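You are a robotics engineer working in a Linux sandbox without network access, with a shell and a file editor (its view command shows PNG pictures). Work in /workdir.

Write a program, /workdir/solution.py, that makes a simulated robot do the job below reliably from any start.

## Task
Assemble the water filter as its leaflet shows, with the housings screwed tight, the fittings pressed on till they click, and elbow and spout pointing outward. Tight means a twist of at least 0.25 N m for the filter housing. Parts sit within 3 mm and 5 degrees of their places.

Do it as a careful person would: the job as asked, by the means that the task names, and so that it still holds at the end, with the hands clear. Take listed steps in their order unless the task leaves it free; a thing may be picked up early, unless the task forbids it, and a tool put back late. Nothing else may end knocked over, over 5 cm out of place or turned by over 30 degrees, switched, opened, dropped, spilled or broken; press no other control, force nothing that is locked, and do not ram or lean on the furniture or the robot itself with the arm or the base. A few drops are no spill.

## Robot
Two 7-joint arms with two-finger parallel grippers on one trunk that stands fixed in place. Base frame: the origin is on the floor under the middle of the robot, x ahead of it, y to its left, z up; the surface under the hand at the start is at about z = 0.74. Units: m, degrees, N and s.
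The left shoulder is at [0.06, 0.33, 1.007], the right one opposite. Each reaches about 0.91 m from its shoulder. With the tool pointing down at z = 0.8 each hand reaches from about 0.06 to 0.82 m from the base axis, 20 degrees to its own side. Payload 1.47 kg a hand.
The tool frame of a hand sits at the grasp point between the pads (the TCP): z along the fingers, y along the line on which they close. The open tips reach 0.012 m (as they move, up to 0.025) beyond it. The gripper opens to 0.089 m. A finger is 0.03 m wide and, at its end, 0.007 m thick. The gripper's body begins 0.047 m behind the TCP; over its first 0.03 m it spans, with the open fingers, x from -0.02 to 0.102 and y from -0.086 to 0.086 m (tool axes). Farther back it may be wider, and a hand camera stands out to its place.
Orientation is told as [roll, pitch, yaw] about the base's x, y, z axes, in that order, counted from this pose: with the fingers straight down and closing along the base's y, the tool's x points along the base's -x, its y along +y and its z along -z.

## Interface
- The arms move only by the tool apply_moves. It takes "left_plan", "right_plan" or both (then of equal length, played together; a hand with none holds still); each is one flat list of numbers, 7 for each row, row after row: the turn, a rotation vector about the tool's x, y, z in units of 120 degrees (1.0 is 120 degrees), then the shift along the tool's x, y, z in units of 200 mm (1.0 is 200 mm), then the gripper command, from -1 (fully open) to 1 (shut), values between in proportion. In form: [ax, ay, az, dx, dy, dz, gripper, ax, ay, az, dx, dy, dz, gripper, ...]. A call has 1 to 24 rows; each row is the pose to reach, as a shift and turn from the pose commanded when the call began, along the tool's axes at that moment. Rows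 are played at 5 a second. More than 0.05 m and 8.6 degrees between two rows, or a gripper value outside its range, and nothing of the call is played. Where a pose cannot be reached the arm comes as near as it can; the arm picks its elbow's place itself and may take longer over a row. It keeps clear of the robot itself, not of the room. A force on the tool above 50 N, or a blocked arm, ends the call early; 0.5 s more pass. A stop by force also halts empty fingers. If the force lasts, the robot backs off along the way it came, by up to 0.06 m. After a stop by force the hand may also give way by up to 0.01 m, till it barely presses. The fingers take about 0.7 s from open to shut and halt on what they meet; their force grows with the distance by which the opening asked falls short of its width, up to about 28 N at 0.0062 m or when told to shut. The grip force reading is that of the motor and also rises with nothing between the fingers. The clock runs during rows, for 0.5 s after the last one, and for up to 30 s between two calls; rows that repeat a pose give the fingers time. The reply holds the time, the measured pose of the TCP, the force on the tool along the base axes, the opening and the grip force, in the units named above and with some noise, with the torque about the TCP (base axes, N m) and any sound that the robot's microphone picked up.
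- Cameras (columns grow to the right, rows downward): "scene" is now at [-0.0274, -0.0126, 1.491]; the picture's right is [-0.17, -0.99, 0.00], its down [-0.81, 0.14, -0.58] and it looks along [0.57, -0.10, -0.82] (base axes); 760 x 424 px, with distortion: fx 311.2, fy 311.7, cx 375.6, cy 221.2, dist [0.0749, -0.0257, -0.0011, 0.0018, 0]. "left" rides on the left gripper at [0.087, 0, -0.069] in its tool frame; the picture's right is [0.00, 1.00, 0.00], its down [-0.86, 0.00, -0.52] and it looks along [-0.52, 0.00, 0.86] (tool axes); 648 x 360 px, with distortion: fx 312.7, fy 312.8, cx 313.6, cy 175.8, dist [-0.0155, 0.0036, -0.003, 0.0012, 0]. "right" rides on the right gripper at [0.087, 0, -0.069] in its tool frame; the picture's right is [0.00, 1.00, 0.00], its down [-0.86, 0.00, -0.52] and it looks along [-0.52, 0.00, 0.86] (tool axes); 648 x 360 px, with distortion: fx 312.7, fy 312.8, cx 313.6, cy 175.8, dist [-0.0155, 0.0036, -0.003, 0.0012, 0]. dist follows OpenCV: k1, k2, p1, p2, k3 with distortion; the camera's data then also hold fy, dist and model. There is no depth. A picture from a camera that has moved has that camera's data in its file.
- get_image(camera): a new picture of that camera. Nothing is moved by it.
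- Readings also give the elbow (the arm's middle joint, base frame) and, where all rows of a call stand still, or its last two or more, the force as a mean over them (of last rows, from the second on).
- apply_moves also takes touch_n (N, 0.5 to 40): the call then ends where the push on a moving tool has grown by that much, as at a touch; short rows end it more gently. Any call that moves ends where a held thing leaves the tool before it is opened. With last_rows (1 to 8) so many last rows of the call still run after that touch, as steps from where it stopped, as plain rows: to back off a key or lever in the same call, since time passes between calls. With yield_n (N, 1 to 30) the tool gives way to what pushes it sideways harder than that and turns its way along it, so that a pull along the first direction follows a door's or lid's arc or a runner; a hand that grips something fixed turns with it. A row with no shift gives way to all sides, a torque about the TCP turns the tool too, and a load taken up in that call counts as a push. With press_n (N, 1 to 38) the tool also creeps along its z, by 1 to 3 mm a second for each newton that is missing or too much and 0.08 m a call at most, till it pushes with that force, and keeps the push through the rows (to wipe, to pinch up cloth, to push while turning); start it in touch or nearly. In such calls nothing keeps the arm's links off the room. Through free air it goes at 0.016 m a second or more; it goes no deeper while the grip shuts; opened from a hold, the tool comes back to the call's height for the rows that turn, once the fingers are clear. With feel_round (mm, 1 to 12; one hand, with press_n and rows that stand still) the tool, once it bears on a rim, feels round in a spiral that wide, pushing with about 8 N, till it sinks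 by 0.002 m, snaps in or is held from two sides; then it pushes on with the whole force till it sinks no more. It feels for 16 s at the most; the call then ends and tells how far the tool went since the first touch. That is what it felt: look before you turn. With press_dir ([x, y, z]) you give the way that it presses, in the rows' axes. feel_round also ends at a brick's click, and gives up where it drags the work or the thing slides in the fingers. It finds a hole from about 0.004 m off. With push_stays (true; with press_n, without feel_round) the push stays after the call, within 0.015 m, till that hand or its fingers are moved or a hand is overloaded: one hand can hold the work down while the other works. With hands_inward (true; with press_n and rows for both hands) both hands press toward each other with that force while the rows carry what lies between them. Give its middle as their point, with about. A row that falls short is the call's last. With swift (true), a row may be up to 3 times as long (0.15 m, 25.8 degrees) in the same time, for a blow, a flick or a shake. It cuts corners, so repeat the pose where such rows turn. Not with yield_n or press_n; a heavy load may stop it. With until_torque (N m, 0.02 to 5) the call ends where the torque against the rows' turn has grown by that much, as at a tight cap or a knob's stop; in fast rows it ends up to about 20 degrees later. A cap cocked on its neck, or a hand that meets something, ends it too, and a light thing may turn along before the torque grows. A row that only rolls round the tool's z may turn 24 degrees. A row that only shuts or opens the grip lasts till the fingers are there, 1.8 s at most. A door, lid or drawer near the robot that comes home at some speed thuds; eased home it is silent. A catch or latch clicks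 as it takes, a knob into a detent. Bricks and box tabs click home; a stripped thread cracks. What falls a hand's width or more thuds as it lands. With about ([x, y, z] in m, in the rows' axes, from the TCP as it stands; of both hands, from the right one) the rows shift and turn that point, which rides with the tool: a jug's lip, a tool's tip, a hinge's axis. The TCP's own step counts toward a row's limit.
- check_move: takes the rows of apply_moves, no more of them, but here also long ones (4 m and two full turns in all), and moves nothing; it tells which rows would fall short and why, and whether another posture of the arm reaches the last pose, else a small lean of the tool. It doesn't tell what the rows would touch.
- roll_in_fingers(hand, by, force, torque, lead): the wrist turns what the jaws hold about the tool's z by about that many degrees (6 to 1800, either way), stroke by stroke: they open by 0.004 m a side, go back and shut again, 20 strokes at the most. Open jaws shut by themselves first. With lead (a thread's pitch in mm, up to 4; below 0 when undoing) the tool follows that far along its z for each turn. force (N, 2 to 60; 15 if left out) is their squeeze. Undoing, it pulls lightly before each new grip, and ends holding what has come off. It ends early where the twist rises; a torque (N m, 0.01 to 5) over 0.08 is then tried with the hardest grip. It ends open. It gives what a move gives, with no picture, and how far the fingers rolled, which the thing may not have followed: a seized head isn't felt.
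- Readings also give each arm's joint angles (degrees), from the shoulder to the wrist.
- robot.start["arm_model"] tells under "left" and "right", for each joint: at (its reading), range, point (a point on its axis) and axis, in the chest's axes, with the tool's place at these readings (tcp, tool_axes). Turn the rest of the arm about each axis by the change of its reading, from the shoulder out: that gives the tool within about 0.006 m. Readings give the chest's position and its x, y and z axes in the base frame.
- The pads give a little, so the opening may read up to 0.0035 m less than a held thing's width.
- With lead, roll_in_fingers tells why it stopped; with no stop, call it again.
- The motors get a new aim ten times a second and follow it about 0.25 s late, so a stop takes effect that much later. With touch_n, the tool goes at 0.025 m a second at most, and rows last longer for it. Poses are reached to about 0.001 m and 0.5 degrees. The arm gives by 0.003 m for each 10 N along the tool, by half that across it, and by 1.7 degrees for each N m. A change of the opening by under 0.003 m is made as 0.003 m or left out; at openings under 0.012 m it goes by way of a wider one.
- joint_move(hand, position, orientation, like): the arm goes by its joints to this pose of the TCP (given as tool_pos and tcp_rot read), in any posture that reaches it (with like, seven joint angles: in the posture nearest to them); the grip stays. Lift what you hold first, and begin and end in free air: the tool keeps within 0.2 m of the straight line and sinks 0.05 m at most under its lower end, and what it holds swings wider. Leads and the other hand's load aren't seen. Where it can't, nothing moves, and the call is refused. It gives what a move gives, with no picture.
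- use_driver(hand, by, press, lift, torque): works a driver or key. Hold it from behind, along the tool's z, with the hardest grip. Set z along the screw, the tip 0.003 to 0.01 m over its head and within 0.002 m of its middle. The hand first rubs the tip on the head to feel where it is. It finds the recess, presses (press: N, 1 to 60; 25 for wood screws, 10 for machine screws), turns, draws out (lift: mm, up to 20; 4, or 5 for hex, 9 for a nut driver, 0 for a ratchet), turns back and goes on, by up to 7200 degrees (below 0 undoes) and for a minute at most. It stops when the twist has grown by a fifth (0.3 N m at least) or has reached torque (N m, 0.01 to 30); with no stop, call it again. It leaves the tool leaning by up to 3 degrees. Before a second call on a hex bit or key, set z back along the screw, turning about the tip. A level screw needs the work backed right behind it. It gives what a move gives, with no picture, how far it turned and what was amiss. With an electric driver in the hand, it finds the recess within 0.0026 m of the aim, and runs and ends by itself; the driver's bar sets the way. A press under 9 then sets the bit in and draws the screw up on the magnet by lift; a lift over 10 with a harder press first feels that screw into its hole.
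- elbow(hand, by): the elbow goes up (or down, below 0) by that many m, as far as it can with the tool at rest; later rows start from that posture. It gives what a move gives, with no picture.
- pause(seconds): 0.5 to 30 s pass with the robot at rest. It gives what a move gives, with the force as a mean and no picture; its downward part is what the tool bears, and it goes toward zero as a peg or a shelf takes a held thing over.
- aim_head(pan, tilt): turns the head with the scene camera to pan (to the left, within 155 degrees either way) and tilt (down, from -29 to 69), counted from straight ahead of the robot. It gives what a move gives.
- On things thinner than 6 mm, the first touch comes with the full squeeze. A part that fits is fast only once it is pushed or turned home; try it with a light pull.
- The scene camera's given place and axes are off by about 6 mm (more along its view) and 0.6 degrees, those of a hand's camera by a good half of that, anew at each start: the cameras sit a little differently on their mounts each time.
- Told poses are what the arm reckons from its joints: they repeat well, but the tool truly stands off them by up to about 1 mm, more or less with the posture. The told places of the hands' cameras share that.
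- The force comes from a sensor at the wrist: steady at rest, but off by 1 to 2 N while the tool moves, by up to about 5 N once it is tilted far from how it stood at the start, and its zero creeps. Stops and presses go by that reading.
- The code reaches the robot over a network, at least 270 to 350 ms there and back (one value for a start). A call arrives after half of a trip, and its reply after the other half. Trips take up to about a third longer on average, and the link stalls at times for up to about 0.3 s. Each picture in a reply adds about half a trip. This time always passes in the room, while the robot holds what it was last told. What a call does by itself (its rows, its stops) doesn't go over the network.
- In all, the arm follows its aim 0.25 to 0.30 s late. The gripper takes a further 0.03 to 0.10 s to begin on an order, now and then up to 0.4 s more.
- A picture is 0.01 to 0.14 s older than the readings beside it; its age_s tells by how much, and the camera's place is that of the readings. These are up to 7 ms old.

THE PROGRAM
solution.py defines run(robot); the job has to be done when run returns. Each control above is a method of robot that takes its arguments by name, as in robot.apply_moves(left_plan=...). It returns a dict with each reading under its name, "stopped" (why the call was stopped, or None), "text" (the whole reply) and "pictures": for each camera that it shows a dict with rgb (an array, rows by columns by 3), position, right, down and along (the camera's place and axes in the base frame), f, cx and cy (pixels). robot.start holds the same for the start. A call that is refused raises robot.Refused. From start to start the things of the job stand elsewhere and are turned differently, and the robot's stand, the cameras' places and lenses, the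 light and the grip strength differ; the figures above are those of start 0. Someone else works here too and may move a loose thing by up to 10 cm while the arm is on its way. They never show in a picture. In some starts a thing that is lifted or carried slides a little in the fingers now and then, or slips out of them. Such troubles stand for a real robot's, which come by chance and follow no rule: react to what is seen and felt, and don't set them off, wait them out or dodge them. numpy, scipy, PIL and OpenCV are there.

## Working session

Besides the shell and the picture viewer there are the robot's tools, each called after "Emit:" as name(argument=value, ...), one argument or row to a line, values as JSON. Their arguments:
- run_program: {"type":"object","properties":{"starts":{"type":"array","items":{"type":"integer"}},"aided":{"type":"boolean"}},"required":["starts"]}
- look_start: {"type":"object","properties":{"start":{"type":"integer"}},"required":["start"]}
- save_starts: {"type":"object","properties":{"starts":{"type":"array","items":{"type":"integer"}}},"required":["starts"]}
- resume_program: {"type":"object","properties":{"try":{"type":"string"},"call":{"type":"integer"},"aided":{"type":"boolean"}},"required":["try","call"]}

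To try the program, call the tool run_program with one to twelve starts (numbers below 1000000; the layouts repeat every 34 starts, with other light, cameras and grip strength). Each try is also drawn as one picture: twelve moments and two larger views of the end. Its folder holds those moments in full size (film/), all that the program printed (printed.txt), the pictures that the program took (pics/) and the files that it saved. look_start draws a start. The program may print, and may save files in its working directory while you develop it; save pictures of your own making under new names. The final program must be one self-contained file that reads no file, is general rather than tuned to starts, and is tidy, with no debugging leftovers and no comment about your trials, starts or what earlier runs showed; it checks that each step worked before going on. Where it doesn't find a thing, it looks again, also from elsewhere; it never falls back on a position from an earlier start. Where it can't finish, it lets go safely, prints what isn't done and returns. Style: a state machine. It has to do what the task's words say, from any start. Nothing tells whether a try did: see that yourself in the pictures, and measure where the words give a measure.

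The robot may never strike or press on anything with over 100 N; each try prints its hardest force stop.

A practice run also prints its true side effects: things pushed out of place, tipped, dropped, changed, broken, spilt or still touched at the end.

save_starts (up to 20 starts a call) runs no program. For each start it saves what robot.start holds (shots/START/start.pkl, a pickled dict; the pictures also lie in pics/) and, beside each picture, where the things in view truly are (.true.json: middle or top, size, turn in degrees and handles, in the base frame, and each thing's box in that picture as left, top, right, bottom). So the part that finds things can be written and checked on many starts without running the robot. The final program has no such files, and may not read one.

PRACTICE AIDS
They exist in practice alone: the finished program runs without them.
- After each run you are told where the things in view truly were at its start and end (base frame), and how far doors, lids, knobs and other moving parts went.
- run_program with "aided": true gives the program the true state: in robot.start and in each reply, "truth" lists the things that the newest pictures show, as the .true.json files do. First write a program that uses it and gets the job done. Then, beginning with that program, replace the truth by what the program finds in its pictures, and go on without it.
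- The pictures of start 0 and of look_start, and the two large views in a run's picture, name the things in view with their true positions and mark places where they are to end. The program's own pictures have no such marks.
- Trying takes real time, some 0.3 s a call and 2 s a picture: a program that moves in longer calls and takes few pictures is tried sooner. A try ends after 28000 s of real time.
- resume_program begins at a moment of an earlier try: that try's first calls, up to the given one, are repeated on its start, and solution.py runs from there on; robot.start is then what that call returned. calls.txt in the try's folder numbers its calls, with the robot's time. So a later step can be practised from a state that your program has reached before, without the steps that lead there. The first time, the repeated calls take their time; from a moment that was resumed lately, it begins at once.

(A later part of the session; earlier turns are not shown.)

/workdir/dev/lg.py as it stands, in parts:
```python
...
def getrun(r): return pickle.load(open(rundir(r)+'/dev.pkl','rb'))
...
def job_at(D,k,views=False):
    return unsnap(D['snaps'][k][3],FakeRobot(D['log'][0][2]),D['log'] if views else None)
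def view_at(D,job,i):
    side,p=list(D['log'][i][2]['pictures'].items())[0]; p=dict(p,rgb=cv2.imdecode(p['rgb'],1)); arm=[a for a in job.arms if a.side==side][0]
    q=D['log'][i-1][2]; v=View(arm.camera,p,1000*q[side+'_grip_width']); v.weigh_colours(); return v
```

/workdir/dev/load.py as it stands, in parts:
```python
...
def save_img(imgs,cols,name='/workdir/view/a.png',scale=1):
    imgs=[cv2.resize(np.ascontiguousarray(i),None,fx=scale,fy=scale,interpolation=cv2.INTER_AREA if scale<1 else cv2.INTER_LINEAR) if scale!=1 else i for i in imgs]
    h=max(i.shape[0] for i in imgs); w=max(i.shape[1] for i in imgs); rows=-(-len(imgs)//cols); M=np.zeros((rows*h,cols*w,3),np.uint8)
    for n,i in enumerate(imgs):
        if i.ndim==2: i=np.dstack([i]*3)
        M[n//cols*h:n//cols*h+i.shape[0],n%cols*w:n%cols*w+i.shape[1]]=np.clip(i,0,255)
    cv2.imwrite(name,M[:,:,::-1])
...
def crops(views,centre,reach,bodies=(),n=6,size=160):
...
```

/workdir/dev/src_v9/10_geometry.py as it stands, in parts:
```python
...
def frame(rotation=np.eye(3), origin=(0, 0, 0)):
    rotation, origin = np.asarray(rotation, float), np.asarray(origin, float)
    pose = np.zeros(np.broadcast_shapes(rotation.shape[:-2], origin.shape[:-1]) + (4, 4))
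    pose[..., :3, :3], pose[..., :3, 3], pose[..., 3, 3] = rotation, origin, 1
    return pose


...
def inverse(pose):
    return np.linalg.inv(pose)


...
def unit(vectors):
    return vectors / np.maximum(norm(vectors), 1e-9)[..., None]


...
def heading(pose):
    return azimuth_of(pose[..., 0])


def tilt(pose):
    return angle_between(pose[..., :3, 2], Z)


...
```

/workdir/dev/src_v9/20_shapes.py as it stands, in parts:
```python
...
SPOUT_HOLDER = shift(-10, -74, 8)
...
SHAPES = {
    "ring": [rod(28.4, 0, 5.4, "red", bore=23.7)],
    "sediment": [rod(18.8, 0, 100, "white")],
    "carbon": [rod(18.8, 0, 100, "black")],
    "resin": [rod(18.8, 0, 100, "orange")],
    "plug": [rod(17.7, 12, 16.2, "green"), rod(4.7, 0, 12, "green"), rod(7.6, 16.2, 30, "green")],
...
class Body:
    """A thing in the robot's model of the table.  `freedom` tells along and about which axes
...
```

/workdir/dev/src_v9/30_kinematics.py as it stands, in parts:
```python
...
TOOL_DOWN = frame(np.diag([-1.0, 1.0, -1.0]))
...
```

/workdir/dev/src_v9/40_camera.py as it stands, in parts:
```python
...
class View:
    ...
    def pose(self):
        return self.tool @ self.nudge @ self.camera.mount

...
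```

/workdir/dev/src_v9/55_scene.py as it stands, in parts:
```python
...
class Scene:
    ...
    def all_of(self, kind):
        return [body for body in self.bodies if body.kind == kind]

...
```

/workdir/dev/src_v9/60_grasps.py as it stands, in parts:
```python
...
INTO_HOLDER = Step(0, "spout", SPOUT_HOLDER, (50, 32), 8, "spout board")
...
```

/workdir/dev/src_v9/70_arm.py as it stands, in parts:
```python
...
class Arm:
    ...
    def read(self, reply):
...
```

```bash
cd /workdir && cat src/60_grasps.py; cat dev/lg.py dev/load.py
```

```text
# --------------------------------------------------------------------------------------------
# Ways to hold each part, and the places where the parts belong
# --------------------------------------------------------------------------------------------

# A hold is a line on the part that comes between the pads.  `sides` are the turns of the tool, from
# pointing down the part's axis, at which the pads fit it.  A round part needs just one of them.
Hold = namedtuple("Hold", "start end width sides cost")
Grasp = namedtuple("Grasp", "tool width opening cost")  # the tool's pose in the frame of the part

HOVER = 60.0  # how far the hand stands back before and after a grasp
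ROUND, FLANKS, FRONTS, ENDS = turn(Z, [0]), turn(Z, [0, 180]), turn(Z, [90, 270]), turn(X, [90, 270])
ALL_SIDES = turn(Z, np.arange(0, 360, 45))
CARTRIDGE_HOLDS = [Hold((0, 0, 0), (0, 0, 100), 37.6, ROUND, 0)]
HOLDS = {
    "sediment": CARTRIDGE_HOLDS, "carbon": CARTRIDGE_HOLDS, "resin": CARTRIDGE_HOLDS,
    "plug": [Hold((0, 0, 16.2), (0, 0, 30), 15.5, ROUND, 0), Hold((0, 0, 11), (0, 0, 17), 35.4, ROUND, 2)],
    "housing": [Hold((0, 0, 94), (0, 0, 116), 56, ROUND, 0), Hold((0, 0, 15), (0, 0, 93), 55.5, ROUND, 1)],
    "gauge": [Hold((0, 0, 21), (0, 0, 34), 34, ROUND, 0)],
    "knob": [Hold((0, 0, 0), (0, 0, 24), 27.5, ROUND, 0)],
    "elbow": [Hold((0, 0, 0), (0, 0, 32), 20, FLANKS, 0), Hold((12, 0, 16), (12, 0, 30), 44, FRONTS, 0.5),
              Hold((-8, 0, 16), (8, 0, 16), 32, ENDS, 1)],
    "spout": [Hold((0, 0, 112), (6, 0, 156), 12, FLANKS, 0), Hold((0, 0, 72), (0, 0, 135), 12, ALL_SIDES, 1.5),
              Hold((0, 0, 32), (0, 0, 72), 12, FRONTS, 2.5), Hold((0, 0, 0), (0, 0, 30), 20, FRONTS, 3)],
}


@dataclass(eq=False)
class Step:
    """A part of the leaflet's stage, and its pose on its site.  The hand stops at some heights
    over that pose to look, and may let go where no more than `slack` is left to drop."""
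    stage: int
    kind: str
    seat: np.ndarray
    stops: tuple
    slack: float = 0.0
    site: str = "base"


STEPS = [
    *[Step(2, "ring", shift(*at, BASE_TOP), (46, 30), 21) for at in COLLARS],
    *[Step(3, kind, shift(*at, BASE_TOP), (50, 32)) for kind, at in zip(CARTRIDGES, COLLARS)],
    *[Step(4, "plug", shift(*at, BASE_TOP + 88), (36, 18), 4) for at in COLLARS],
    *[Step(5, "housing", shift(*at, BASE_TOP + 11), (125, 20)) for at in COLLARS],
    *[Step(6, kind, shift(*STUDS[kind], BASE_TOP), (38, 20)) for kind in ("gauge", "knob")],
    Step(7, "elbow", shift(*STUDS["elbow"], BASE_TOP) @ turn(Z, 180), (38, 20)),
    Step(7, "spout", shift(*STUDS["spout"], BASE_TOP), (38, 20)),
]
# The spout cannot stand by itself: to be taken from the top again, it goes back into its holder.
INTO_HOLDER = Step(0, "spout", SPOUT_HOLDER, (50, 32), 8, "spout board")
FITTINGS = tuple(STUDS)
THREAD_DEPTH, THREAD_PITCH = 6.0, 2.0
END_FOR_END = shift(z=124) @ turn(X, 180)  # turns a housing over
TAMP_OPENING, TAMP_DRAG = 49, 6.0
RING_CAUGHT = [turn(Z, azimuth) @ shift(z=13.5) @ turn(X, lean) @ shift(z=-2.7) for azimuth in range(0, 360, 60) for lean in (13.5, 23)]


def ring_grasps():
    """The soft ring is taken by its wall, so that it stays round.  The hand may lean outward
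    about the edge of the inner finger."""
    tool = shift(y=4.6, z=tip_depth(9)) @ TOOL_DOWN
    return [Grasp(shift(y=18.4, z=1) @ turn(X, -lean) @ tool @ turn(Z, roll), 9, opening, cost + lean / 16)
            for lean in (0, 8, 16) for roll in (0, 180) for opening, cost in ((18, 0), (15, 1))]


@functools.cache
def grasps_of(kind):
    """All grasps that put enough of a hold between the pads, leave the rest of the part free, and
    let the fingers be drawn clear of it."""
    if kind == "ring":
        return ring_grasps()
    body, found = Body(kind, np.eye(4)), []
    points = np.vstack([skin(solid, 3) for solid in body.solids])
    for hold in HOLDS[kind]:
        length, tip = int(norm(np.subtract(hold.end, hold.start))), tip_depth(hold.width)
        line = np.linspace(hold.start, hold.end, length + 1)
        anchors = line[[length // 2]] if length < 25 else line[np.linspace(8, length - 8, 1 + length // 16).astype(int)]
        for anchor, side, lean, across, depth in itertools.product(anchors, hold.sides, range(-165, 181, 15),
                                                                   (0, -6, 6, -11, 11), (1.5, 4, 7, 11, 17)):
            tool = frame(origin=anchor) @ side @ turn(Y, lean) @ TOOL_DOWN @ shift(-across, 0, depth - tip)
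            x, _, z = moved(inverse(tool), line).T
            contact = np.count_nonzero((np.abs(x) < 13.5) & (z < tip - 1.5) & (z > tip - 34))
            x, y, z = moved(inverse(tool), points).T
            fouled = np.any((np.abs(x) < 16.5) & ((z < tip + 1.5) & (np.abs(y) > hold.width / 2 + 0.6) | (z < 30 - HOVER)))
            if contact > 5 and not fouled and body.ball_gaps(placed_balls(tool, palm_balls(hold.width + 6)), 1).min() > 0:
                cost = hold.cost + 14 / min(contact, 26) + abs(across) / 16 + 1.5 / depth
                found += [Grasp(tool, hold.width, hold.width + 20, cost), Grasp(tool, hold.width, hold.width + 10, cost + 1)]
    return found


def seat_spins(step):
    """The turns in which a part may go to its place."""
    spins = turn(Z, np.zeros(1) if step in STEPS and step.kind in SIDED else np.arange(0, 360, 15))
    if step.kind in CARTRIDGES:
        return np.concatenate([spins, spins @ shift(z=2 * Body(step.kind, np.eye(4)).middle[2]) @ turn(X, 180)])
    return spins


def lowered(body, poses):
    """Poses shifted so that the body's middle is over the origin and its lowest point at zero."""
    poses = frame(origin=-point_of(poses, body.middle)) @ poses
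    return raised(poses, -moved(poses, body.skin)[..., 2].min(1))


def stances(body):
    """The ways in which a part can rest, the most upright first, each as a stack of lowered poses
    that differ in heading."""
    for lean in sorted({lean for lean in REST_TILTS.get(body.kind, (0, 90)) if lean <= 90}):
        poses = turn(Y, lean) @ turn(Z, (0,) if lean == 0 else (90, 270) if body.kind in SIDED else (0, 180))
        if lean == 0 and body.kind in CARTRIDGES:
            poses = np.concatenate([poses, turn(X, 180) @ poses])
        yield lowered(body, (turn(Z, np.arange(0, 360, 30))[:, None] @ poses).reshape(-1, 4, 4))


def rest_slack(kind):
    """How far over the table a part may be when the fingers that set it down touch first."""
    return 8.0 if kind == "ring" else 1.5


def load_balls(kind, in_hand):
    """A held part as balls in the frame of the tool."""
    return balls(moved(in_hand, np.vstack([skin(solid, 12) for solid in SHAPES[kind]])), 2)
# helpers to look into a run's dev.pkl
exec(open('/workdir/dev/load.py').read())
_w=open('/workdir/dev/wrap.py').read()
exec(_w[:_w.index('def _patch')])
class FakeRobot:
    class Refused(Exception): pass
    def __init__(s,start): s.start=start
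def rundir(r): return sorted(glob.glob('/workdir/runs/*%s*'%r))[-1]
def getrun(r): return pickle.load(open(rundir(r)+'/dev.pkl','rb'))
def callmap(D):
    out=[];c=0
    for i,(n,kw,q) in enumerate(D['log']):
        if isinstance(q,dict) and n!='start': c+=1
        out.append(c)
    return out
def show(D,a,b,side=None):
    last="right"
    cm=callmap(D)
    for i,(n,kw,q) in enumerate(D['log']):
        if a<=cm[i]<=b:
            if not isinstance(q,dict): print(cm[i],n,'REFUSED',q); continue
            s=side or kw.get('hand') or kw.get('camera') or ('left' if 'left_plan' in kw else 'right' if 'right_plan' in kw else last); last=s
            if n=='get_image': print(cm[i],'image log',i); continue
            rows=np.reshape(kw[s+'_plan'],(-1,7)) if s+'_plan' in kw else None
            print(cm[i],n[:5],'%.0fs'%q['time_s'],s[0],'' if rows is None else '%dr d%s g%.2f'%(len(rows),rows[-1,3:6]*200,rows[-1,6]),{k:v for k,v in kw.items() if k in('touch_n','press_n','until_torque')} or '',np.array(q[s+'_tool_pos'])*1000,np.array(q[s+'_tcp_rot']),'F',np.array(q[s+'_contact_force']),'w%.1f gf%.0f'%(1000*q[s+'_grip_width'],q[s+'_grasp_force']),(q.get('stopped') or '')[-30:])
def pic(D,i):
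    p=list(D['log'][i][2]['pictures'].values())[0]; return cv2.imdecode(p['rgb'],1)
def picat(D,c):
    cm=callmap(D); return [i for i in range(len(cm)) if cm[i]>=c and D['log'][i][0]=='get_image'][0]
def job_at(D,k,views=False):
    return unsnap(D['snaps'][k][3],FakeRobot(D['log'][0][2]),D['log'] if views else None)
def view_at(D,job,i):
    side,p=list(D['log'][i][2]['pictures'].items())[0]; p=dict(p,rgb=cv2.imdecode(p['rgb'],1)); arm=[a for a in job.arms if a.side==side][0]
    q=D['log'][i-1][2]; v=View(arm.camera,p,1000*q[side+'_grip_width']); v.weigh_colours(); return v
import glob,pickle,time,os,sys
import numpy as np
np.set_printoptions(precision=1,suppress=True,linewidth=170)
for _f in sorted(glob.glob('/workdir/src/[0-9]*.py')): exec(compile(open(_f).read(),_f,'exec'))
KIND={'filter base':'base','sealing ring':'ring','sediment cartridge':'sediment','carbon cartridge':'carbon','resin cartridge':'resin','cartridge plug':'plug','filter housing':'housing','inlet elbow':'elbow','pressure gauge':'gauge','flow knob':'knob','filter spout':'spout'}
def surveys(): return sorted(glob.glob('/workdir/runs/*/survey.pkl'),key=sid)
def sid(f): return int(f.split('start')[1].split('/')[0])
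def raw_survey(f):
    d=pickle.load(open(f,'rb')); s=d['start']
    cams={k:Camera(s['pictures'][k]) for k in ('left','right')}
    views=[View(cams[k],s['pictures'][k],1000*s[k+'_grip_width']) for k in cams]
    views+=[View(cams[k],p['pictures'][k],1000*r[k+'_grip_width']) for k,r,p in d['views']]
    return s,cams,views
def prep(f):
    s,cams,views=raw_survey(f); c=f[:-4]+'_cal2.pkl'
    if not os.path.exists(c):
        for cam in cams.values(): place_mount(cam,[v for v in views if v.camera is cam])
        reconcile(views,list(cams.values())); pickle.dump(({k:v.mount for k,v in cams.items()},[v.nudge for v in views]),open(c,'wb'))
    M,N=pickle.load(open(c,'rb'))
    for k in cams: cams[k].mount=M[k]; find_wood(cams[k],[v for v in views if v.camera is cams[k]])
    for v,n in zip(views,N): v.nudge=n; v.weigh_colours()
    return s,cams,views
def truth_bodies(truth):
    out=[]
    for t in truth:
        k=KIND.get(t['name'])
        if not k: continue
        b=Body(k,np.eye(4)); R=turn(Z,t['yaw'])@turn(Y,t['tilt'] if t['tilt']>8 else 0)
        b.pose=frame(origin=1000*np.array(t['centre']))@R@frame(origin=-b.middle); b.t=t; out.append(b)
    return out
def save_img(imgs,cols,name='/workdir/view/a.png',scale=1):
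    imgs=[cv2.resize(np.ascontiguousarray(i),None,fx=scale,fy=scale,interpolation=cv2.INTER_AREA if scale<1 else cv2.INTER_LINEAR) if scale!=1 else i for i in imgs]
    h=max(i.shape[0] for i in imgs); w=max(i.shape[1] for i in imgs); rows=-(-len(imgs)//cols); M=np.zeros((rows*h,cols*w,3),np.uint8)
    for n,i in enumerate(imgs):
        if i.ndim==2: i=np.dstack([i]*3)
        M[n//cols*h:n//cols*h+i.shape[0],n%cols*w:n%cols*w+i.shape[1]]=np.clip(i,0,255)
    cv2.imwrite(name,M[:,:,::-1])
def draw(view,bodies,img=None,sc=1):
    img=cv2.resize(view.rgb,None,fx=sc,fy=sc,interpolation=cv2.INTER_CUBIC) if img is None else img
    for b in bodies:
        eye=point_of(inverse(b.pose),view.eye)
        P=moved(b.pose,np.vstack([outline(s,eye,3)[0] for s in b.solids]))
        keep=~b.hides(view.eye,P)&~view.fingers.hides(view.eye,P)
        for u in (view.project(P[keep])+0.5)*sc-0.5:
            if abs(u).max()<5000: cv2.circle(img,(int(round(u[0])),int(round(u[1]))),1 if sc>2 else 0,(255,0,255),-1)
    return img
def crops(views,centre,reach,bodies=(),n=6,size=160):
    c=[]
    for v in views:
        u=v.project(centre[None])[0]
        if v.shows(u,5) and not v.fingers.hides(v.eye,centre[None])[0]: c.append((norm(centre-v.eye),v,u))
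    out=[]
    for d,v,u in sorted(c,key=lambda c:c[0])[:n]:
        k=size/(2.4*reach*312/d); M=np.array([[k,0,size/2-k*u[0]],[0,k,size/2-k*u[1]]])
        im=cv2.warpAffine(v.rgb,M,(size,size),flags=cv2.INTER_CUBIC)
        for b in bodies:
            eye=point_of(inverse(b.pose),v.eye); P=moved(b.pose,np.vstack([outline(s,eye,b.reach/7)[0] for s in b.solids])); P=P[~b.hides(v.eye,P)]
            for w in v.project(P)*k+M[:,2]:
                if abs(w).max()<5000: cv2.circle(im,(int(round(w[0])),int(round(w[1]))),1,(255,0,255),-1)
        out.append(im)
    return out+[np.zeros((size,size,3),np.uint8)]*(n-len(out))
```

```bash
cd /workdir && export OMP_NUM_THREADS=1 OPENBLAS_NUM_THREADS=1 && cat > dev/h1.py <<'E'
exec(open('/workdir/dev/lg.py').read())
ims=[]
for r,logs in (('038_start254',(308,405,504)),('038_start257',(401,)),('038_start253',(457,601))):
    D=getrun(r)
    for i in logs:
        k=max(n for n,s in enumerate(D['snaps']) if s[2]<=i)+1
        job=job_at(D,k); v=view_at(D,job,i)
        print(r,i,D['snaps'][k][0],job.task.goal[:3,3], job.scene.all_of('spout board')[0].pose[:3,3],heading(job.scene.all_of('spout board')[0].pose))
        holder=Body('holder',job.task.goal@inverse(SPOUT_HOLDER),SHAPES['spout board'][1:2])
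        sp=job.task.body
        c=job.task.goal[:3,3]+30*Z
        ims+=crops([v],c,45,(),1,320)+crops([v],c,45,(holder,sp),1,320)
save_img(ims,4)
E
python dev/h1.py
```

```text
038_start254 308 insert [ 614.4 -373.8  748.2] [ 618.5 -296.2  740. ] 2.423090802770158
038_start254 405 insert [ 611.5 -372.7  748.8] [ 618.5 -296.2  740. ] 2.423090802770158
038_start254 504 insert [ 611.  -373.5  748.1] [ 617.4 -297.6  740. ] 2.394503158999905
038_start257 401 insert [ 554.1 -358.7  748.9] [ 574.8 -287.1  740. ] -10.239523716421717
038_start253 457 insert [ 500.5 -477.3  749.1] [ 510.  -402.5  740. ] 0.7539899766829304
038_start253 601 insert [ 498.7 -478.6  749.5] [ 508.7 -401.3  740. ] 0.39043032496957664
```

View /workdir/view/a.png

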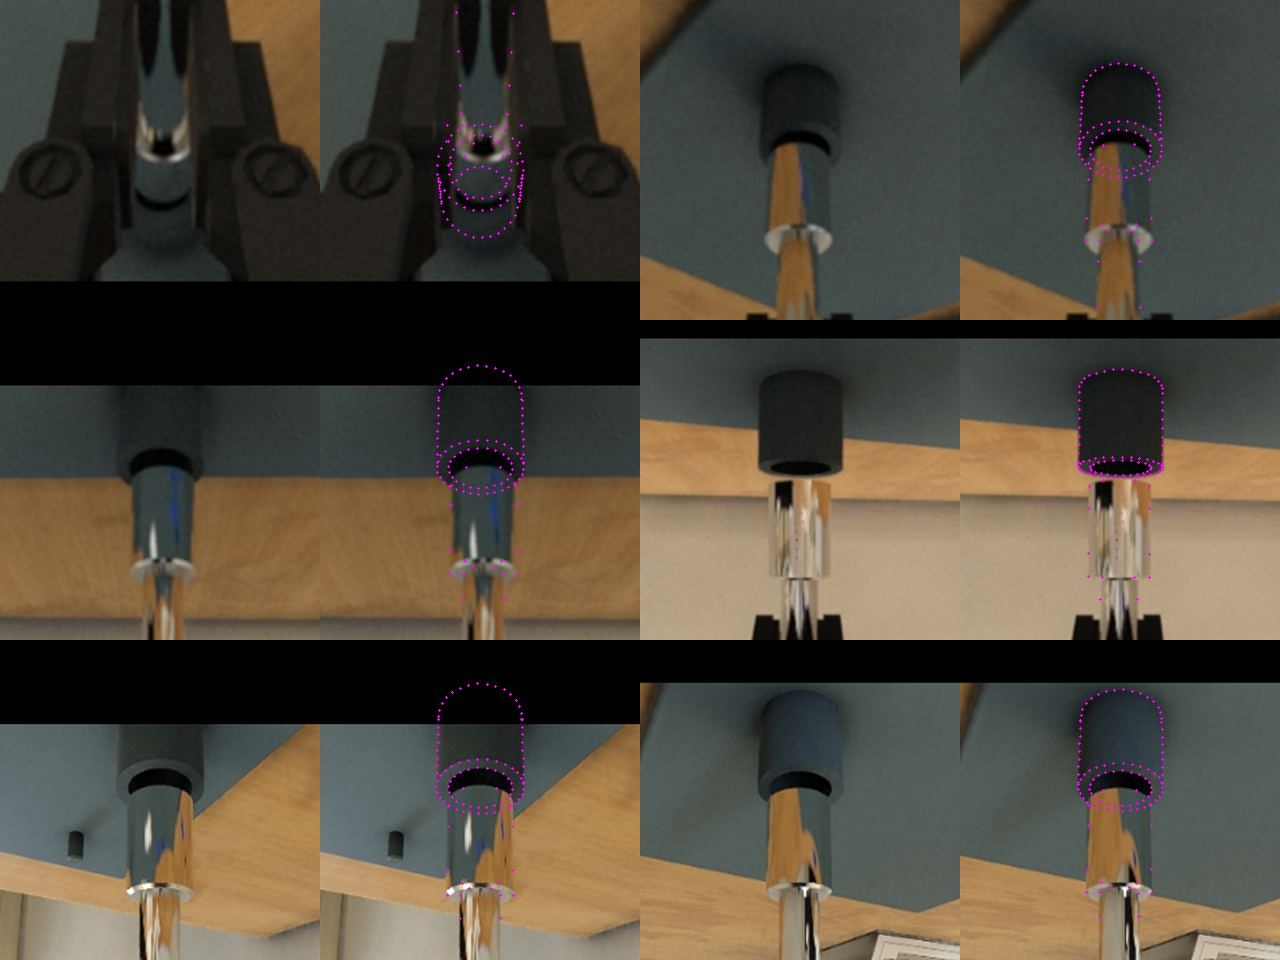

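```bash
cd /workdir && export OMP_NUM_THREADS=1 OPENBLAS_NUM_THREADS=1 && cat > dev/h2.py <<'E'
exec(open('/workdir/dev/lg.py').read())
import re
for s in (251,252,253,254,256,257,258):
    D=getrun('038_start%d'%s); L=D['log']
    for i,(n,kw,q) in enumerate(L):
        if 'feel_round' in kw and isinstance(q,dict):
            k=max(n for n,sn in enumerate(D['snaps']) if sn[2]<=i); job=job_at(D,k)
            if job.task.step is not INTO_HOLDER: continue
            a=job.task.arm; side=a.side; p=L[i-1][2]
            g=job.task.goal; ih=job.in_hand
            def foot(q):
                R=Rotation.from_euler('xyz',q[side+'_tcp_rot'],degrees=True).as_matrix(); T=frame(R,1000*np.array(q[side+'_tool_pos']))@TOOL_DOWN; return (T@ih)[:3,3]-g[:3,3]
            eye=a.pose@a.camera.mount; v=unit((g[:3,3]-eye[:3,3])*(1,1,0)); w=np.cross(Z,v)
            f0,f1=foot(p),foot(q)
            went=re.search(r'first touch: (\[.*?\])',q['text'])
            print(s,i,'r',kw['feel_round'],'lean %.0f'%(180-tilt(a.pose)),'touch h %.1f'%f0[2],'end (away %.1f, side %.1f, h %.1f)'%(f1@v,f1@w,f1[2]),'dt %.0f'%(q['time_s']-p['time_s']),went and went.group(1),(q.get('stopped') or '').split(': ')[-1][:50])
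E
python dev/h2.py
```

```text
251 403 r 4 lean 76 touch h 25.9 end (away 3.0, side -3.0, h 23.8) dt 17 [-0.0001, -0.0034, -0.0021] 
251 514 r 4 lean 43 touch h 24.3 end (away 1.4, side 0.3, h -1.9) dt 10 [-0.0019, 0.0002, -0.0264] it sank and bears again, or is held from two sides
252 382 r 4 lean 75 touch h 26.0 end (away 0.2, side 1.1, h 24.6) dt 18 [0.0003, 0.0006, -0.0017] 
252 399 r 6 lean 78 touch h 21.1 end (away 6.8, side -1.0, h -6.4) dt 18 [0.0021, -0.0046, -0.028] it sank and bears again, or is held from two sides
253 461 r 4 lean 46 touch h 24.9 end (away 1.0, side 1.1, h 23.9) dt 18 [-0.0007, 0.0, -0.0009] 
253 474 r 6 lean 46 touch h 24.5 end (away 3.5, side -1.5, h 9.6) dt 15 [-0.0038, 0.0017, -0.0151] it sank and bears again, or is held from two sides
253 567 r 4 lean 80 touch h 26.2 end (away 0.4, side 3.1, h 25.7) dt 18 [0.001, -0.002, -0.0002] 
253 605 r 4 lean 45 touch h 24.4 end (away 2.3, side 0.6, h 21.4) dt 17 [0.0006, 0.0021, -0.0028] 
253 621 r 6 lean 46 touch h 24.1 end (away -0.1, side -5.6, h 21.7) dt 17 [0.0023, -0.005, -0.0027] 
254 312 r 4 lean 75 touch h 27.0 end (away 0.3, side -0.5, h 25.1) dt 17 [-0.0005, -0.0002, -0.0021] 
254 331 r 6 lean 74 touch h 25.7 end (away -0.3, side -2.2, h 23.1) dt 18 [-0.0035, -0.0028, -0.0021] 
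254 353 r 8 lean 73 touch h 26.0 end (away 3.4, side -3.7, h 24.2) dt 17 [-0.0019, -0.0054, -0.0023] 
254 372 r 8 lean 75 touch h 25.3 end (away -2.2, side -4.5, h 23.7) dt 17 [-0.0059, -0.0013, -0.0017] 
254 409 r 4 lean 29 touch h 23.7 end (away -1.4, side -3.8, h 21.5) dt 17 [0.0, -0.004, -0.0022] 
254 425 r 6 lean 28 touch h 23.5 end (away 1.6, side -5.8, h 21.3) dt 17 [0.0041, -0.004, -0.0022] 
254 441 r 8 lean 29 touch h 23.6 end (away -3.5, side -4.6, h 21.3) dt 17 [-0.0001, -0.0066, -0.0024] 
254 457 r 8 lean 31 touch h 23.7 end (away -6.4, side -1.0, h 20.6) dt 18 [-0.0028, -0.0055, -0.003] 
254 508 r 4 lean 45 touch h 25.5 end (away 2.3, side -2.7, h 22.8) dt 17 [-0.0031, -0.0025, -0.0029] 
254 522 r 6 lean 44 touch h 24.0 end (away 6.4, side 3.3, h 21.3) dt 17 [0.003, -0.0048, -0.0026] 
254 538 r 8 lean 47 touch h 24.2 end (away 5.8, side 0.3, h 21.2) dt 17 [0.0002, -0.0057, -0.0031] 
254 554 r 8 lean 51 touch h 24.4 end (away -1.4, side -3.7, h 22.0) dt 17 [-0.0055, 0.0021, -0.0025] 
254 590 r 4 lean 45 touch h 24.6 end (away 0.3, side 0.2, h 21.8) dt 17 [-0.0007, 0.0004, -0.0027] 
256 327 r 4 lean 77 touch h 24.6 end (away -0.2, side -0.6, h 1.2) dt 7 [-0.002, 0.0, -0.0236] it sank and bears again, or is held from two sides
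257 405 r 4 lean 57 touch h 25.5 end (away 5.1, side 1.0, h 22.9) dt 18 [0.0014, -0.0035, -0.0031] 
257 422 r 6 lean 60 touch h 25.9 end (away 6.2, side 2.9, h 23.6) dt 18 [0.004, -0.0042, -0.0024] 
257 439 r 8 lean 62 touch h 20.5 end (away 2.0, side 0.8, h 17.3) dt 18 [0.002, 0.0003, -0.0028] 
258 307 r 4 lean 75 touch h 28.1 end (away -3.1, side -0.1, h 25.6) dt 18 [-0.0029, 0.0029, -0.0025] 
258 323 r 6 lean 75 touch h 22.7 end (away 7.5, side -1.4, h -5.0) dt 17 [0.0002, -0.0065, -0.0279] it sank and bears again, or is held from two sides
258 390 r 4 lean 45 touch h 25.2 end (away 1.0, side 0.5, h 10.8) dt 11 [0.0031, 0.0011, -0.0144] it sank and bears again, or is held from two sides
```

```bash
cd /workdir && grep -nE "elbow|survey" runs/038_start258/trace.txt | cut -c1-200 | head -50; sed -n 100,135p runs/038_start258/trace.txt | cut -c1-200
```

```text
1:     0 s call 0 snap 0 survey 
150:   524 s call 221 snap 68 hunt missing ['elbow']
152:     find elbow True [821.2 -24.5 750.3] sup 0.81 match 0.23 truth-est [-0.2  0.5 -1.3] tilt 90/90
274:Not done: elbow (stage 7), spout (stage 7)
275:VERDICT ring 299 ring 213 ring 129 sediment 388 carbon 307 resin 417 plug 229 plug 174 plug 153 elbow 116 ['CAP']
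     cpu 9 s
== left knob step 13 cost 5.2 lean 30/30 w28 at [ 485.  -326.5  752. ] tilt 0
   361 s call 161 snap 47 reach 
     route room 35 2
     route room 35 2
     confirm knob True sup 0.82 match 0.87 [ 1.1 -0.2  0. ] [0. 0. 0.] truth-est [-1.1  0.7  0. ] tilt 0/0
   390 s call 169 snap 48 grasp 
   401 s call 173 snap 49 carry  w 27.6
     route room 35 3
   410 s call 177 snap 50 align 
     held sup 0.83 0.86  [-0.4  0.7 -0.5] [-0.1  0.3  0.2] truth-est [-1.3  0.3 -0.7] tilt 1/0 log 180
     base sup 0.61 [ 0.7  0.1 -0.1] [-0.06, 0.06, 0.48] truth-est [-1.7  0.2  0. ] tilt 0/0
     held sup 0.77 0.78  [-0.4  0.7 -0.6] [-0.1  0.4  0.2] truth-est [-0.8  0.5 -0.2] tilt 1/0 log 184
     base sup 0.63 [0.  0.1 0.1] [-0.05, 0.07, -0.04] truth-est [-1.7  0.3  0. ] tilt 0/0
   421 s call 185 snap 51 insert 
     ! 186 apply_moves {'touch_n': 4} ['stopped in row 8 (left hand): the force on the tool changed by as much as was asked']
     ! 187 apply_moves {'press_n': 10, 'feel_round': 4} ['the left tool went since the first touch: [-0.0004, -0.0003, -0.0108]', 'stopped in row 4 (left hand): it sank and bears again, or is held fro
     {'press_n': 10, 'feel_round': 4} turned 1 moved [ -0.1  -0.4 -10.7] F [-2.  -0.   5.4] Tz 0.04 w 27.6
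   427 s call 187 snap 52 press height 2.0 F [-1.7  0.3  5.5]
     ! 188 apply_moves {'press_n': 18} ['heard: snap']
     {'press_n': 18} turned 0 moved [-0.3 -0.3 -1.2] F [-9.5  3.2 15.7] Tz 0.03 w 27.6
   430 s call 188 snap 53 release height 0.8 F [-9.2  3.6 15.8] w 27.6
   438 s call 193 snap 54 check 
     base sup 0.62 [-0.3  0.1 -0.4] [-0.12, 0.03, 0.09] truth-est [-1.5 -0.2  0. ] tilt 0/0
     confirm knob True sup 0.89 match 0.40 [-0.2 -0.9 -0.2] [-1.4  0.1  0. ] truth-est [-1.   0.1  0.3] tilt 0/1
   439 s call 195 snap 55 decide 
   439 s call 195 snap 56 inspect 
   439 s call 195 snap 57 decide 
     cpu 81 s
== right spout step 15 cost 8.9 lean 29/30 w12 at [ 644.8 -343.4  836.2] tilt 1
   439 s call 195 snap 58 reach 
     route room 35 2
     confirm spout True sup 0.51 match 0.76 [-0.7  0.7 -0. ] [-0.1 -0.1  0.2] truth-est [-0.1  0.7 -0.2] tilt 1/1
   486 s call 203 snap 59 grasp 
   497 s call 207 snap 60 carry  w 12.0
     route room 35 2
```

View /workdir/runs/038_start258/film.png

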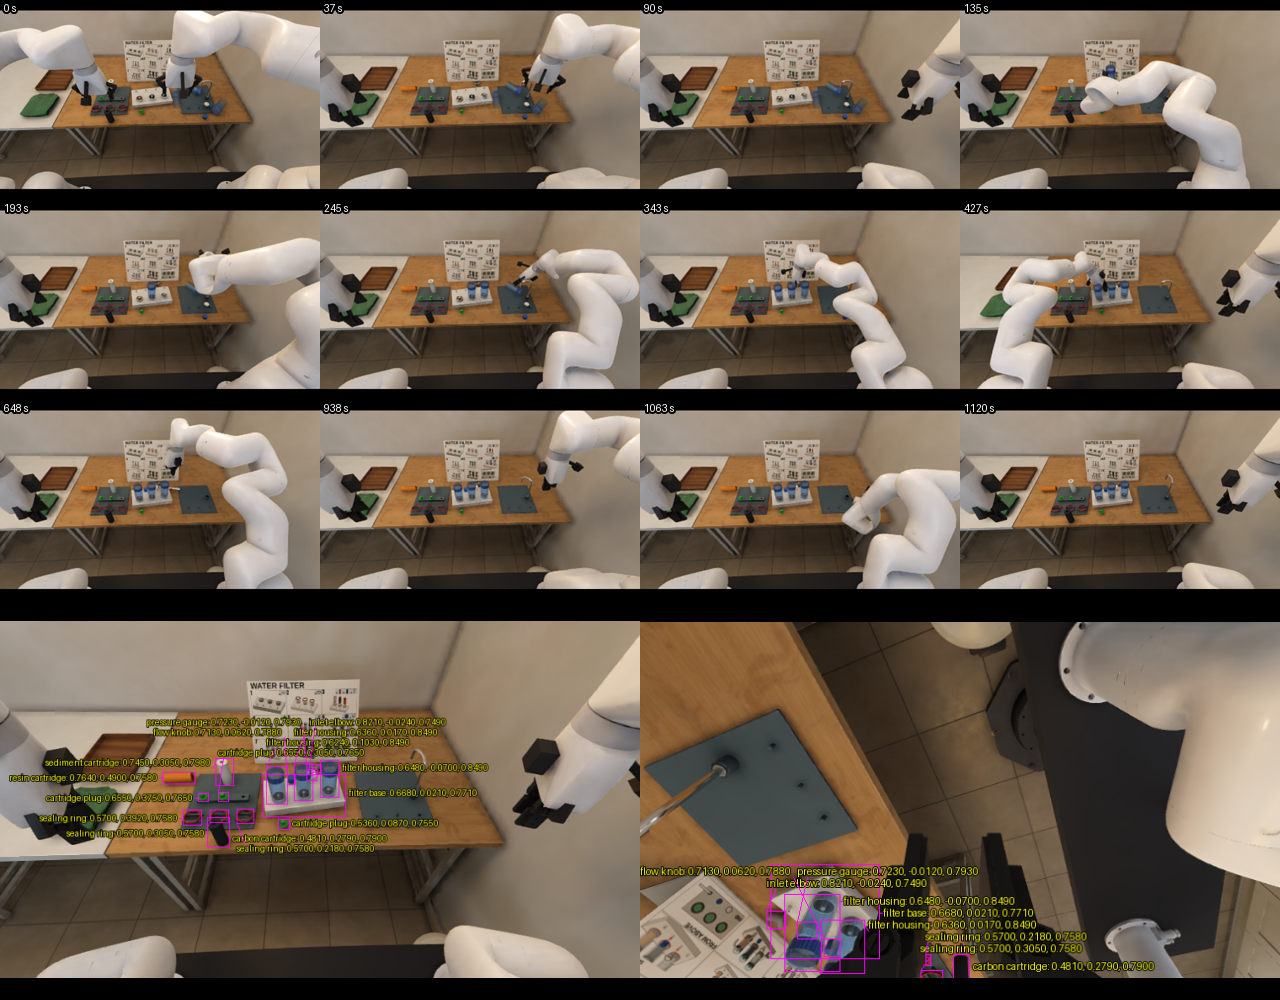

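```bash
cd /workdir && sed -n 224,236p runs/038_start257/trace.txt | cut -c1-200; echo; sed -n 164,177p runs/038_start254/trace.txt | cut -c1-200; echo; sed -n 199,260p runs/038_start253/trace.txt | grep -E "find|While" | cut -c1-200; echo; sed -n 180,194p runs/038_start256/trace.txt | cut -c1-200; sed -n 280,342p runs/038_start256/trace.txt | grep -vE "sup|touch_n"| cut -c1-200; sed -n 1,6p runs/038_start258/trace.txt; sed -n 145,172p runs/038_start258/trace.txt | cut -c1-200
```

```text
     route room 35 2
DROP elbow at [579.4 121.7 857.5]
While in 'carry': DROPPED elbow
   908 s call 346 snap 109 recover 
   910 s call 347 snap 110 decide 
   910 s call 347 snap 111 hunt missing ['elbow']
     find elbow True [576.6 131.  790. ] sup 0.25 match 0.29 truth-est [ 2.4 -1.  -2. ] tilt 32/151
   926 s call 357 snap 112 decide 
   926 s call 357 snap 113 inspect 
   926 s call 357 snap 114 decide 
     cpu 42 s
== right spout step 15 cost 1.2 lean 1/0 w12 at [ 557.8 -325.   836.2] tilt 1
   926 s call 357 snap 115 reach 

   540 s call 237 snap 74 carry  w 20.0
     route room 35 3
DROP elbow at [470.8 -86.1 837.8]
While in 'carry': DROPPED elbow
   547 s call 241 snap 75 recover 
   550 s call 242 snap 76 decide 
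   550 s call 242 snap 77 hunt missing ['elbow']
     find elbow True [558.  -78.6 749.8] sup 0.27 match 0.40 truth-est [ 0.  -2.4 -0.8] tilt 90/91
   566 s call 252 snap 78 decide 
   566 s call 252 snap 79 inspect 
   566 s call 252 snap 80 decide 
     cpu 47 s
== right spout step 15 cost 1.3 lean 0/0 w12 at [ 610.  -337.2  836.2] tilt 0
   566 s call 252 snap 81 reach 

While in 'carry': DROPPED elbow
     find elbow False [561 182 777 564 187 764] sup 0.50 match -0.25 
     find elbow False [872 114 755 858  99 774 832 116 818 870  81 767 871  77 770] sup 0.36 match 0.39 
     find elbow False [877 115 750 861 100 775 870 100 761 859 101 779 848 108 792] sup 0.30 match 0.51 
     find elbow False [875 103 753 860 102 777 856  93 788 875 132 751 866  84 774] sup 0.17 match 0.17 
     find elbow False [863  96 776 868 119 760 857  92 787 875  73 763 793 160 862] sup 0.20 match 0.37 
     find elbow False [874 125 753 870  98 762 871  75 771 856  93 788 862  90 780] sup 0.22 match 0.54 
While in 'hunt': the right hand met something on its way
     find elbow False [ 862  100  774  871  101  758  872   75  767  832 -239  830  879 -245  756] sup 0.31 match 0.65 
     find elbow False [ 862  100  774  882 -231  750  884 -204  750  828 -240  829  831 -237  821] sup 0.14 match 0.37 
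     find elbow False [ 870  100  760  868   91  757  885 -231  750  862   90  780  831 -237  821] sup 0.22 match 0.43 
     find elbow False [ 874   77  756  870   80  756  872   73  764  877 -238  753  831 -237  821] sup 0.11 match 0.52 
     find elbow False [ 875   75  755  877 -231  748  884 -204  750  869 -246  756  828 -240  829] sup 0.23 match 0.49 
     find elbow False [ 880 -170  761  880 -165  769  877 -231  748  887 -232  751  819 -245  819] sup 0.22 match 0.45 

   584 s call 260 snap 85 carry  w 20.0
     route room 35 3
DROP elbow at [ 559.7  -81.9 1072.3]
     ! 262 apply_moves {} ['heard: thud']
While in 'carry': DROPPED elbow
   594 s call 264 snap 86 recover 
   596 s call 265 snap 87 decide 
   596 s call 265 snap 88 hunt missing ['elbow']
     find elbow True [682.2 -90.6 756. ] sup 0.61 match 0.58 truth-est [-0.2 -0.4  0. ] tilt 180/180
   609 s call 274 snap 89 decide 
   609 s call 274 snap 90 inspect 
   609 s call 274 snap 91 decide 
     cpu 50 s
== right spout step 15 cost 1.1 lean 0/0 w12 at [ 499.3 -334.8  836.2] tilt 0
   609 s call 274 snap 92 reach 
   977 s call 387 snap 130 check 
   978 s call 389 snap 131 decide 
   978 s call 389 snap 132 inspect 
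   978 s call 389 snap 133 decide 
     cpu 23 s
== left ring ASIDE [520.  490.1 740. ] tilt 0 cost 1.6 lean 1/0 w9 at [420.3 218.1 759.9] tilt 1
   978 s call 389 snap 134 reach 
     route room 35 2
  1016 s call 396 snap 135 grasp 
  1027 s call 400 snap 136 carry  w 9.6
     route room 35 2
  1031 s call 402 snap 137 align 
  1036 s call 406 snap 138 insert 
  1040 s call 407 snap 139 release height 2.3 F [-0.1  0.3  0.4] w 9.6
  1043 s call 409 snap 140 check 
  1044 s call 411 snap 141 decide 
     cpu 36 s
== left carbon ASIDE [619.9 209.9 848. ] tilt 180 cost 4.3 lean 2/0 w38 at [336.8 126.8 793.1] tilt 178
  1044 s call 411 snap 142 reach 
     route room 35 2
  1082 s call 416 snap 143 grasp 
  1094 s call 420 snap 144 carry  w 38.0
     route room 35 2
  1098 s call 422 snap 145 align 
  1102 s call 426 snap 146 insert 
  1106 s call 427 snap 147 release height 1.4 F [0.1 0.3 1.1] w 38.0
  1110 s call 429 snap 148 check 
  1112 s call 431 snap 149 decide 
     cpu 26 s
  1112 s call 431 snap 150 decide 
  1112 s call 431 snap 151 hunt missing ['elbow']
  1155 s call 441 snap 152 decide 
     cpu 27 s
== right elbow ASIDE [ 620.  -124.1  771. ] tilt 180 cost 3.5 lean 8/8 w2 at [681.8 -90.3 756.6] tilt 180
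  1155 s call 441 snap 153 reach 
     route room 35 2
  1192 s call 446 snap 154 shove 
  1205 s call 450 snap 155 decide 
  1205 s call 450 snap 156 hunt missing ['elbow']
  1220 s call 459 snap 157 decide 
     cpu 26 s
== right elbow ASIDE [ 627.1 -143.9  770.7] tilt 179 cost 3.7 lean 9/9 w2 at [680.3 -94.  756.4] tilt 179
  1220 s call 459 snap 158 reach 
     route room 35 2
  1252 s call 463 snap 159 shove 
  1265 s call 467 snap 161 finish 
Not done: elbow (stage 7)
VERDICT ring 248 ring 322 ring 401 sediment 226 carbon 238 resin 214 plug 250 plug 327 plug 408 elbow 324 ['CAP']
     0 s call 0 snap 0 survey 
     find resin False [766 490 757 766 490 758 766 490 758 766 490 758 766 490 758] sup 0.74 match 0.89 
     find resin False [766 490 757 766 490 758 766 490 758 766 490 758 766 490 758] sup 0.74 match 0.89 
     cpu 98 s
    56 s call 32 snap 1 decide 
    56 s call 32 snap 2 hunt missing ['resin']
   524 s call 221 snap 64 decide 
   524 s call 221 snap 65 inspect 
   524 s call 221 snap 66 decide 
     cpu 61 s
   524 s call 221 snap 67 decide 
   524 s call 221 snap 68 hunt missing ['elbow']
     route room 35 2
     find elbow True [821.2 -24.5 750.3] sup 0.81 match 0.23 truth-est [-0.2  0.5 -1.3] tilt 90/90
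   583 s call 233 snap 69 decide 
     cpu 58 s
   583 s call 233 snap 70 decide 
   583 s call 233 snap 71 hunt missing ['spout board', 'spout']
     route room 35 2
     find spout board True [ 654.6 -302.4  757. ] sup 0.00 match 0.00 
     find spout False [ 744 -103  774  736 -103  758  798 -123  752] sup 0.51 match 0.08 
     cpu 7 s
   629 s call 243 snap 72 decide 
   629 s call 243 snap 73 hunt missing ['spout']
     route room 35 2
     find spout False [ 515  516  767  736 -103  760  735  -99  750  735  -99  751] sup 0.33 match 0.35 
     cpu 15 s
   655 s call 254 snap 74 decide 
   655 s call 254 snap 75 hunt missing ['spout']
     find spout True [ 735.  -103.5  751.5] sup 0.39 match 0.12 truth-est [ 9.   0.5 22.5] tilt 96/95
     cpu 14 s
   689 s call 265 snap 76 decide 
     cpu 40 s
== right spout ASIDE [ 699.7 -388.   757.5] tilt 90 cost 6.8 lean 10/15 w12 at [ 735.  -103.5  751.5] tilt 95
```

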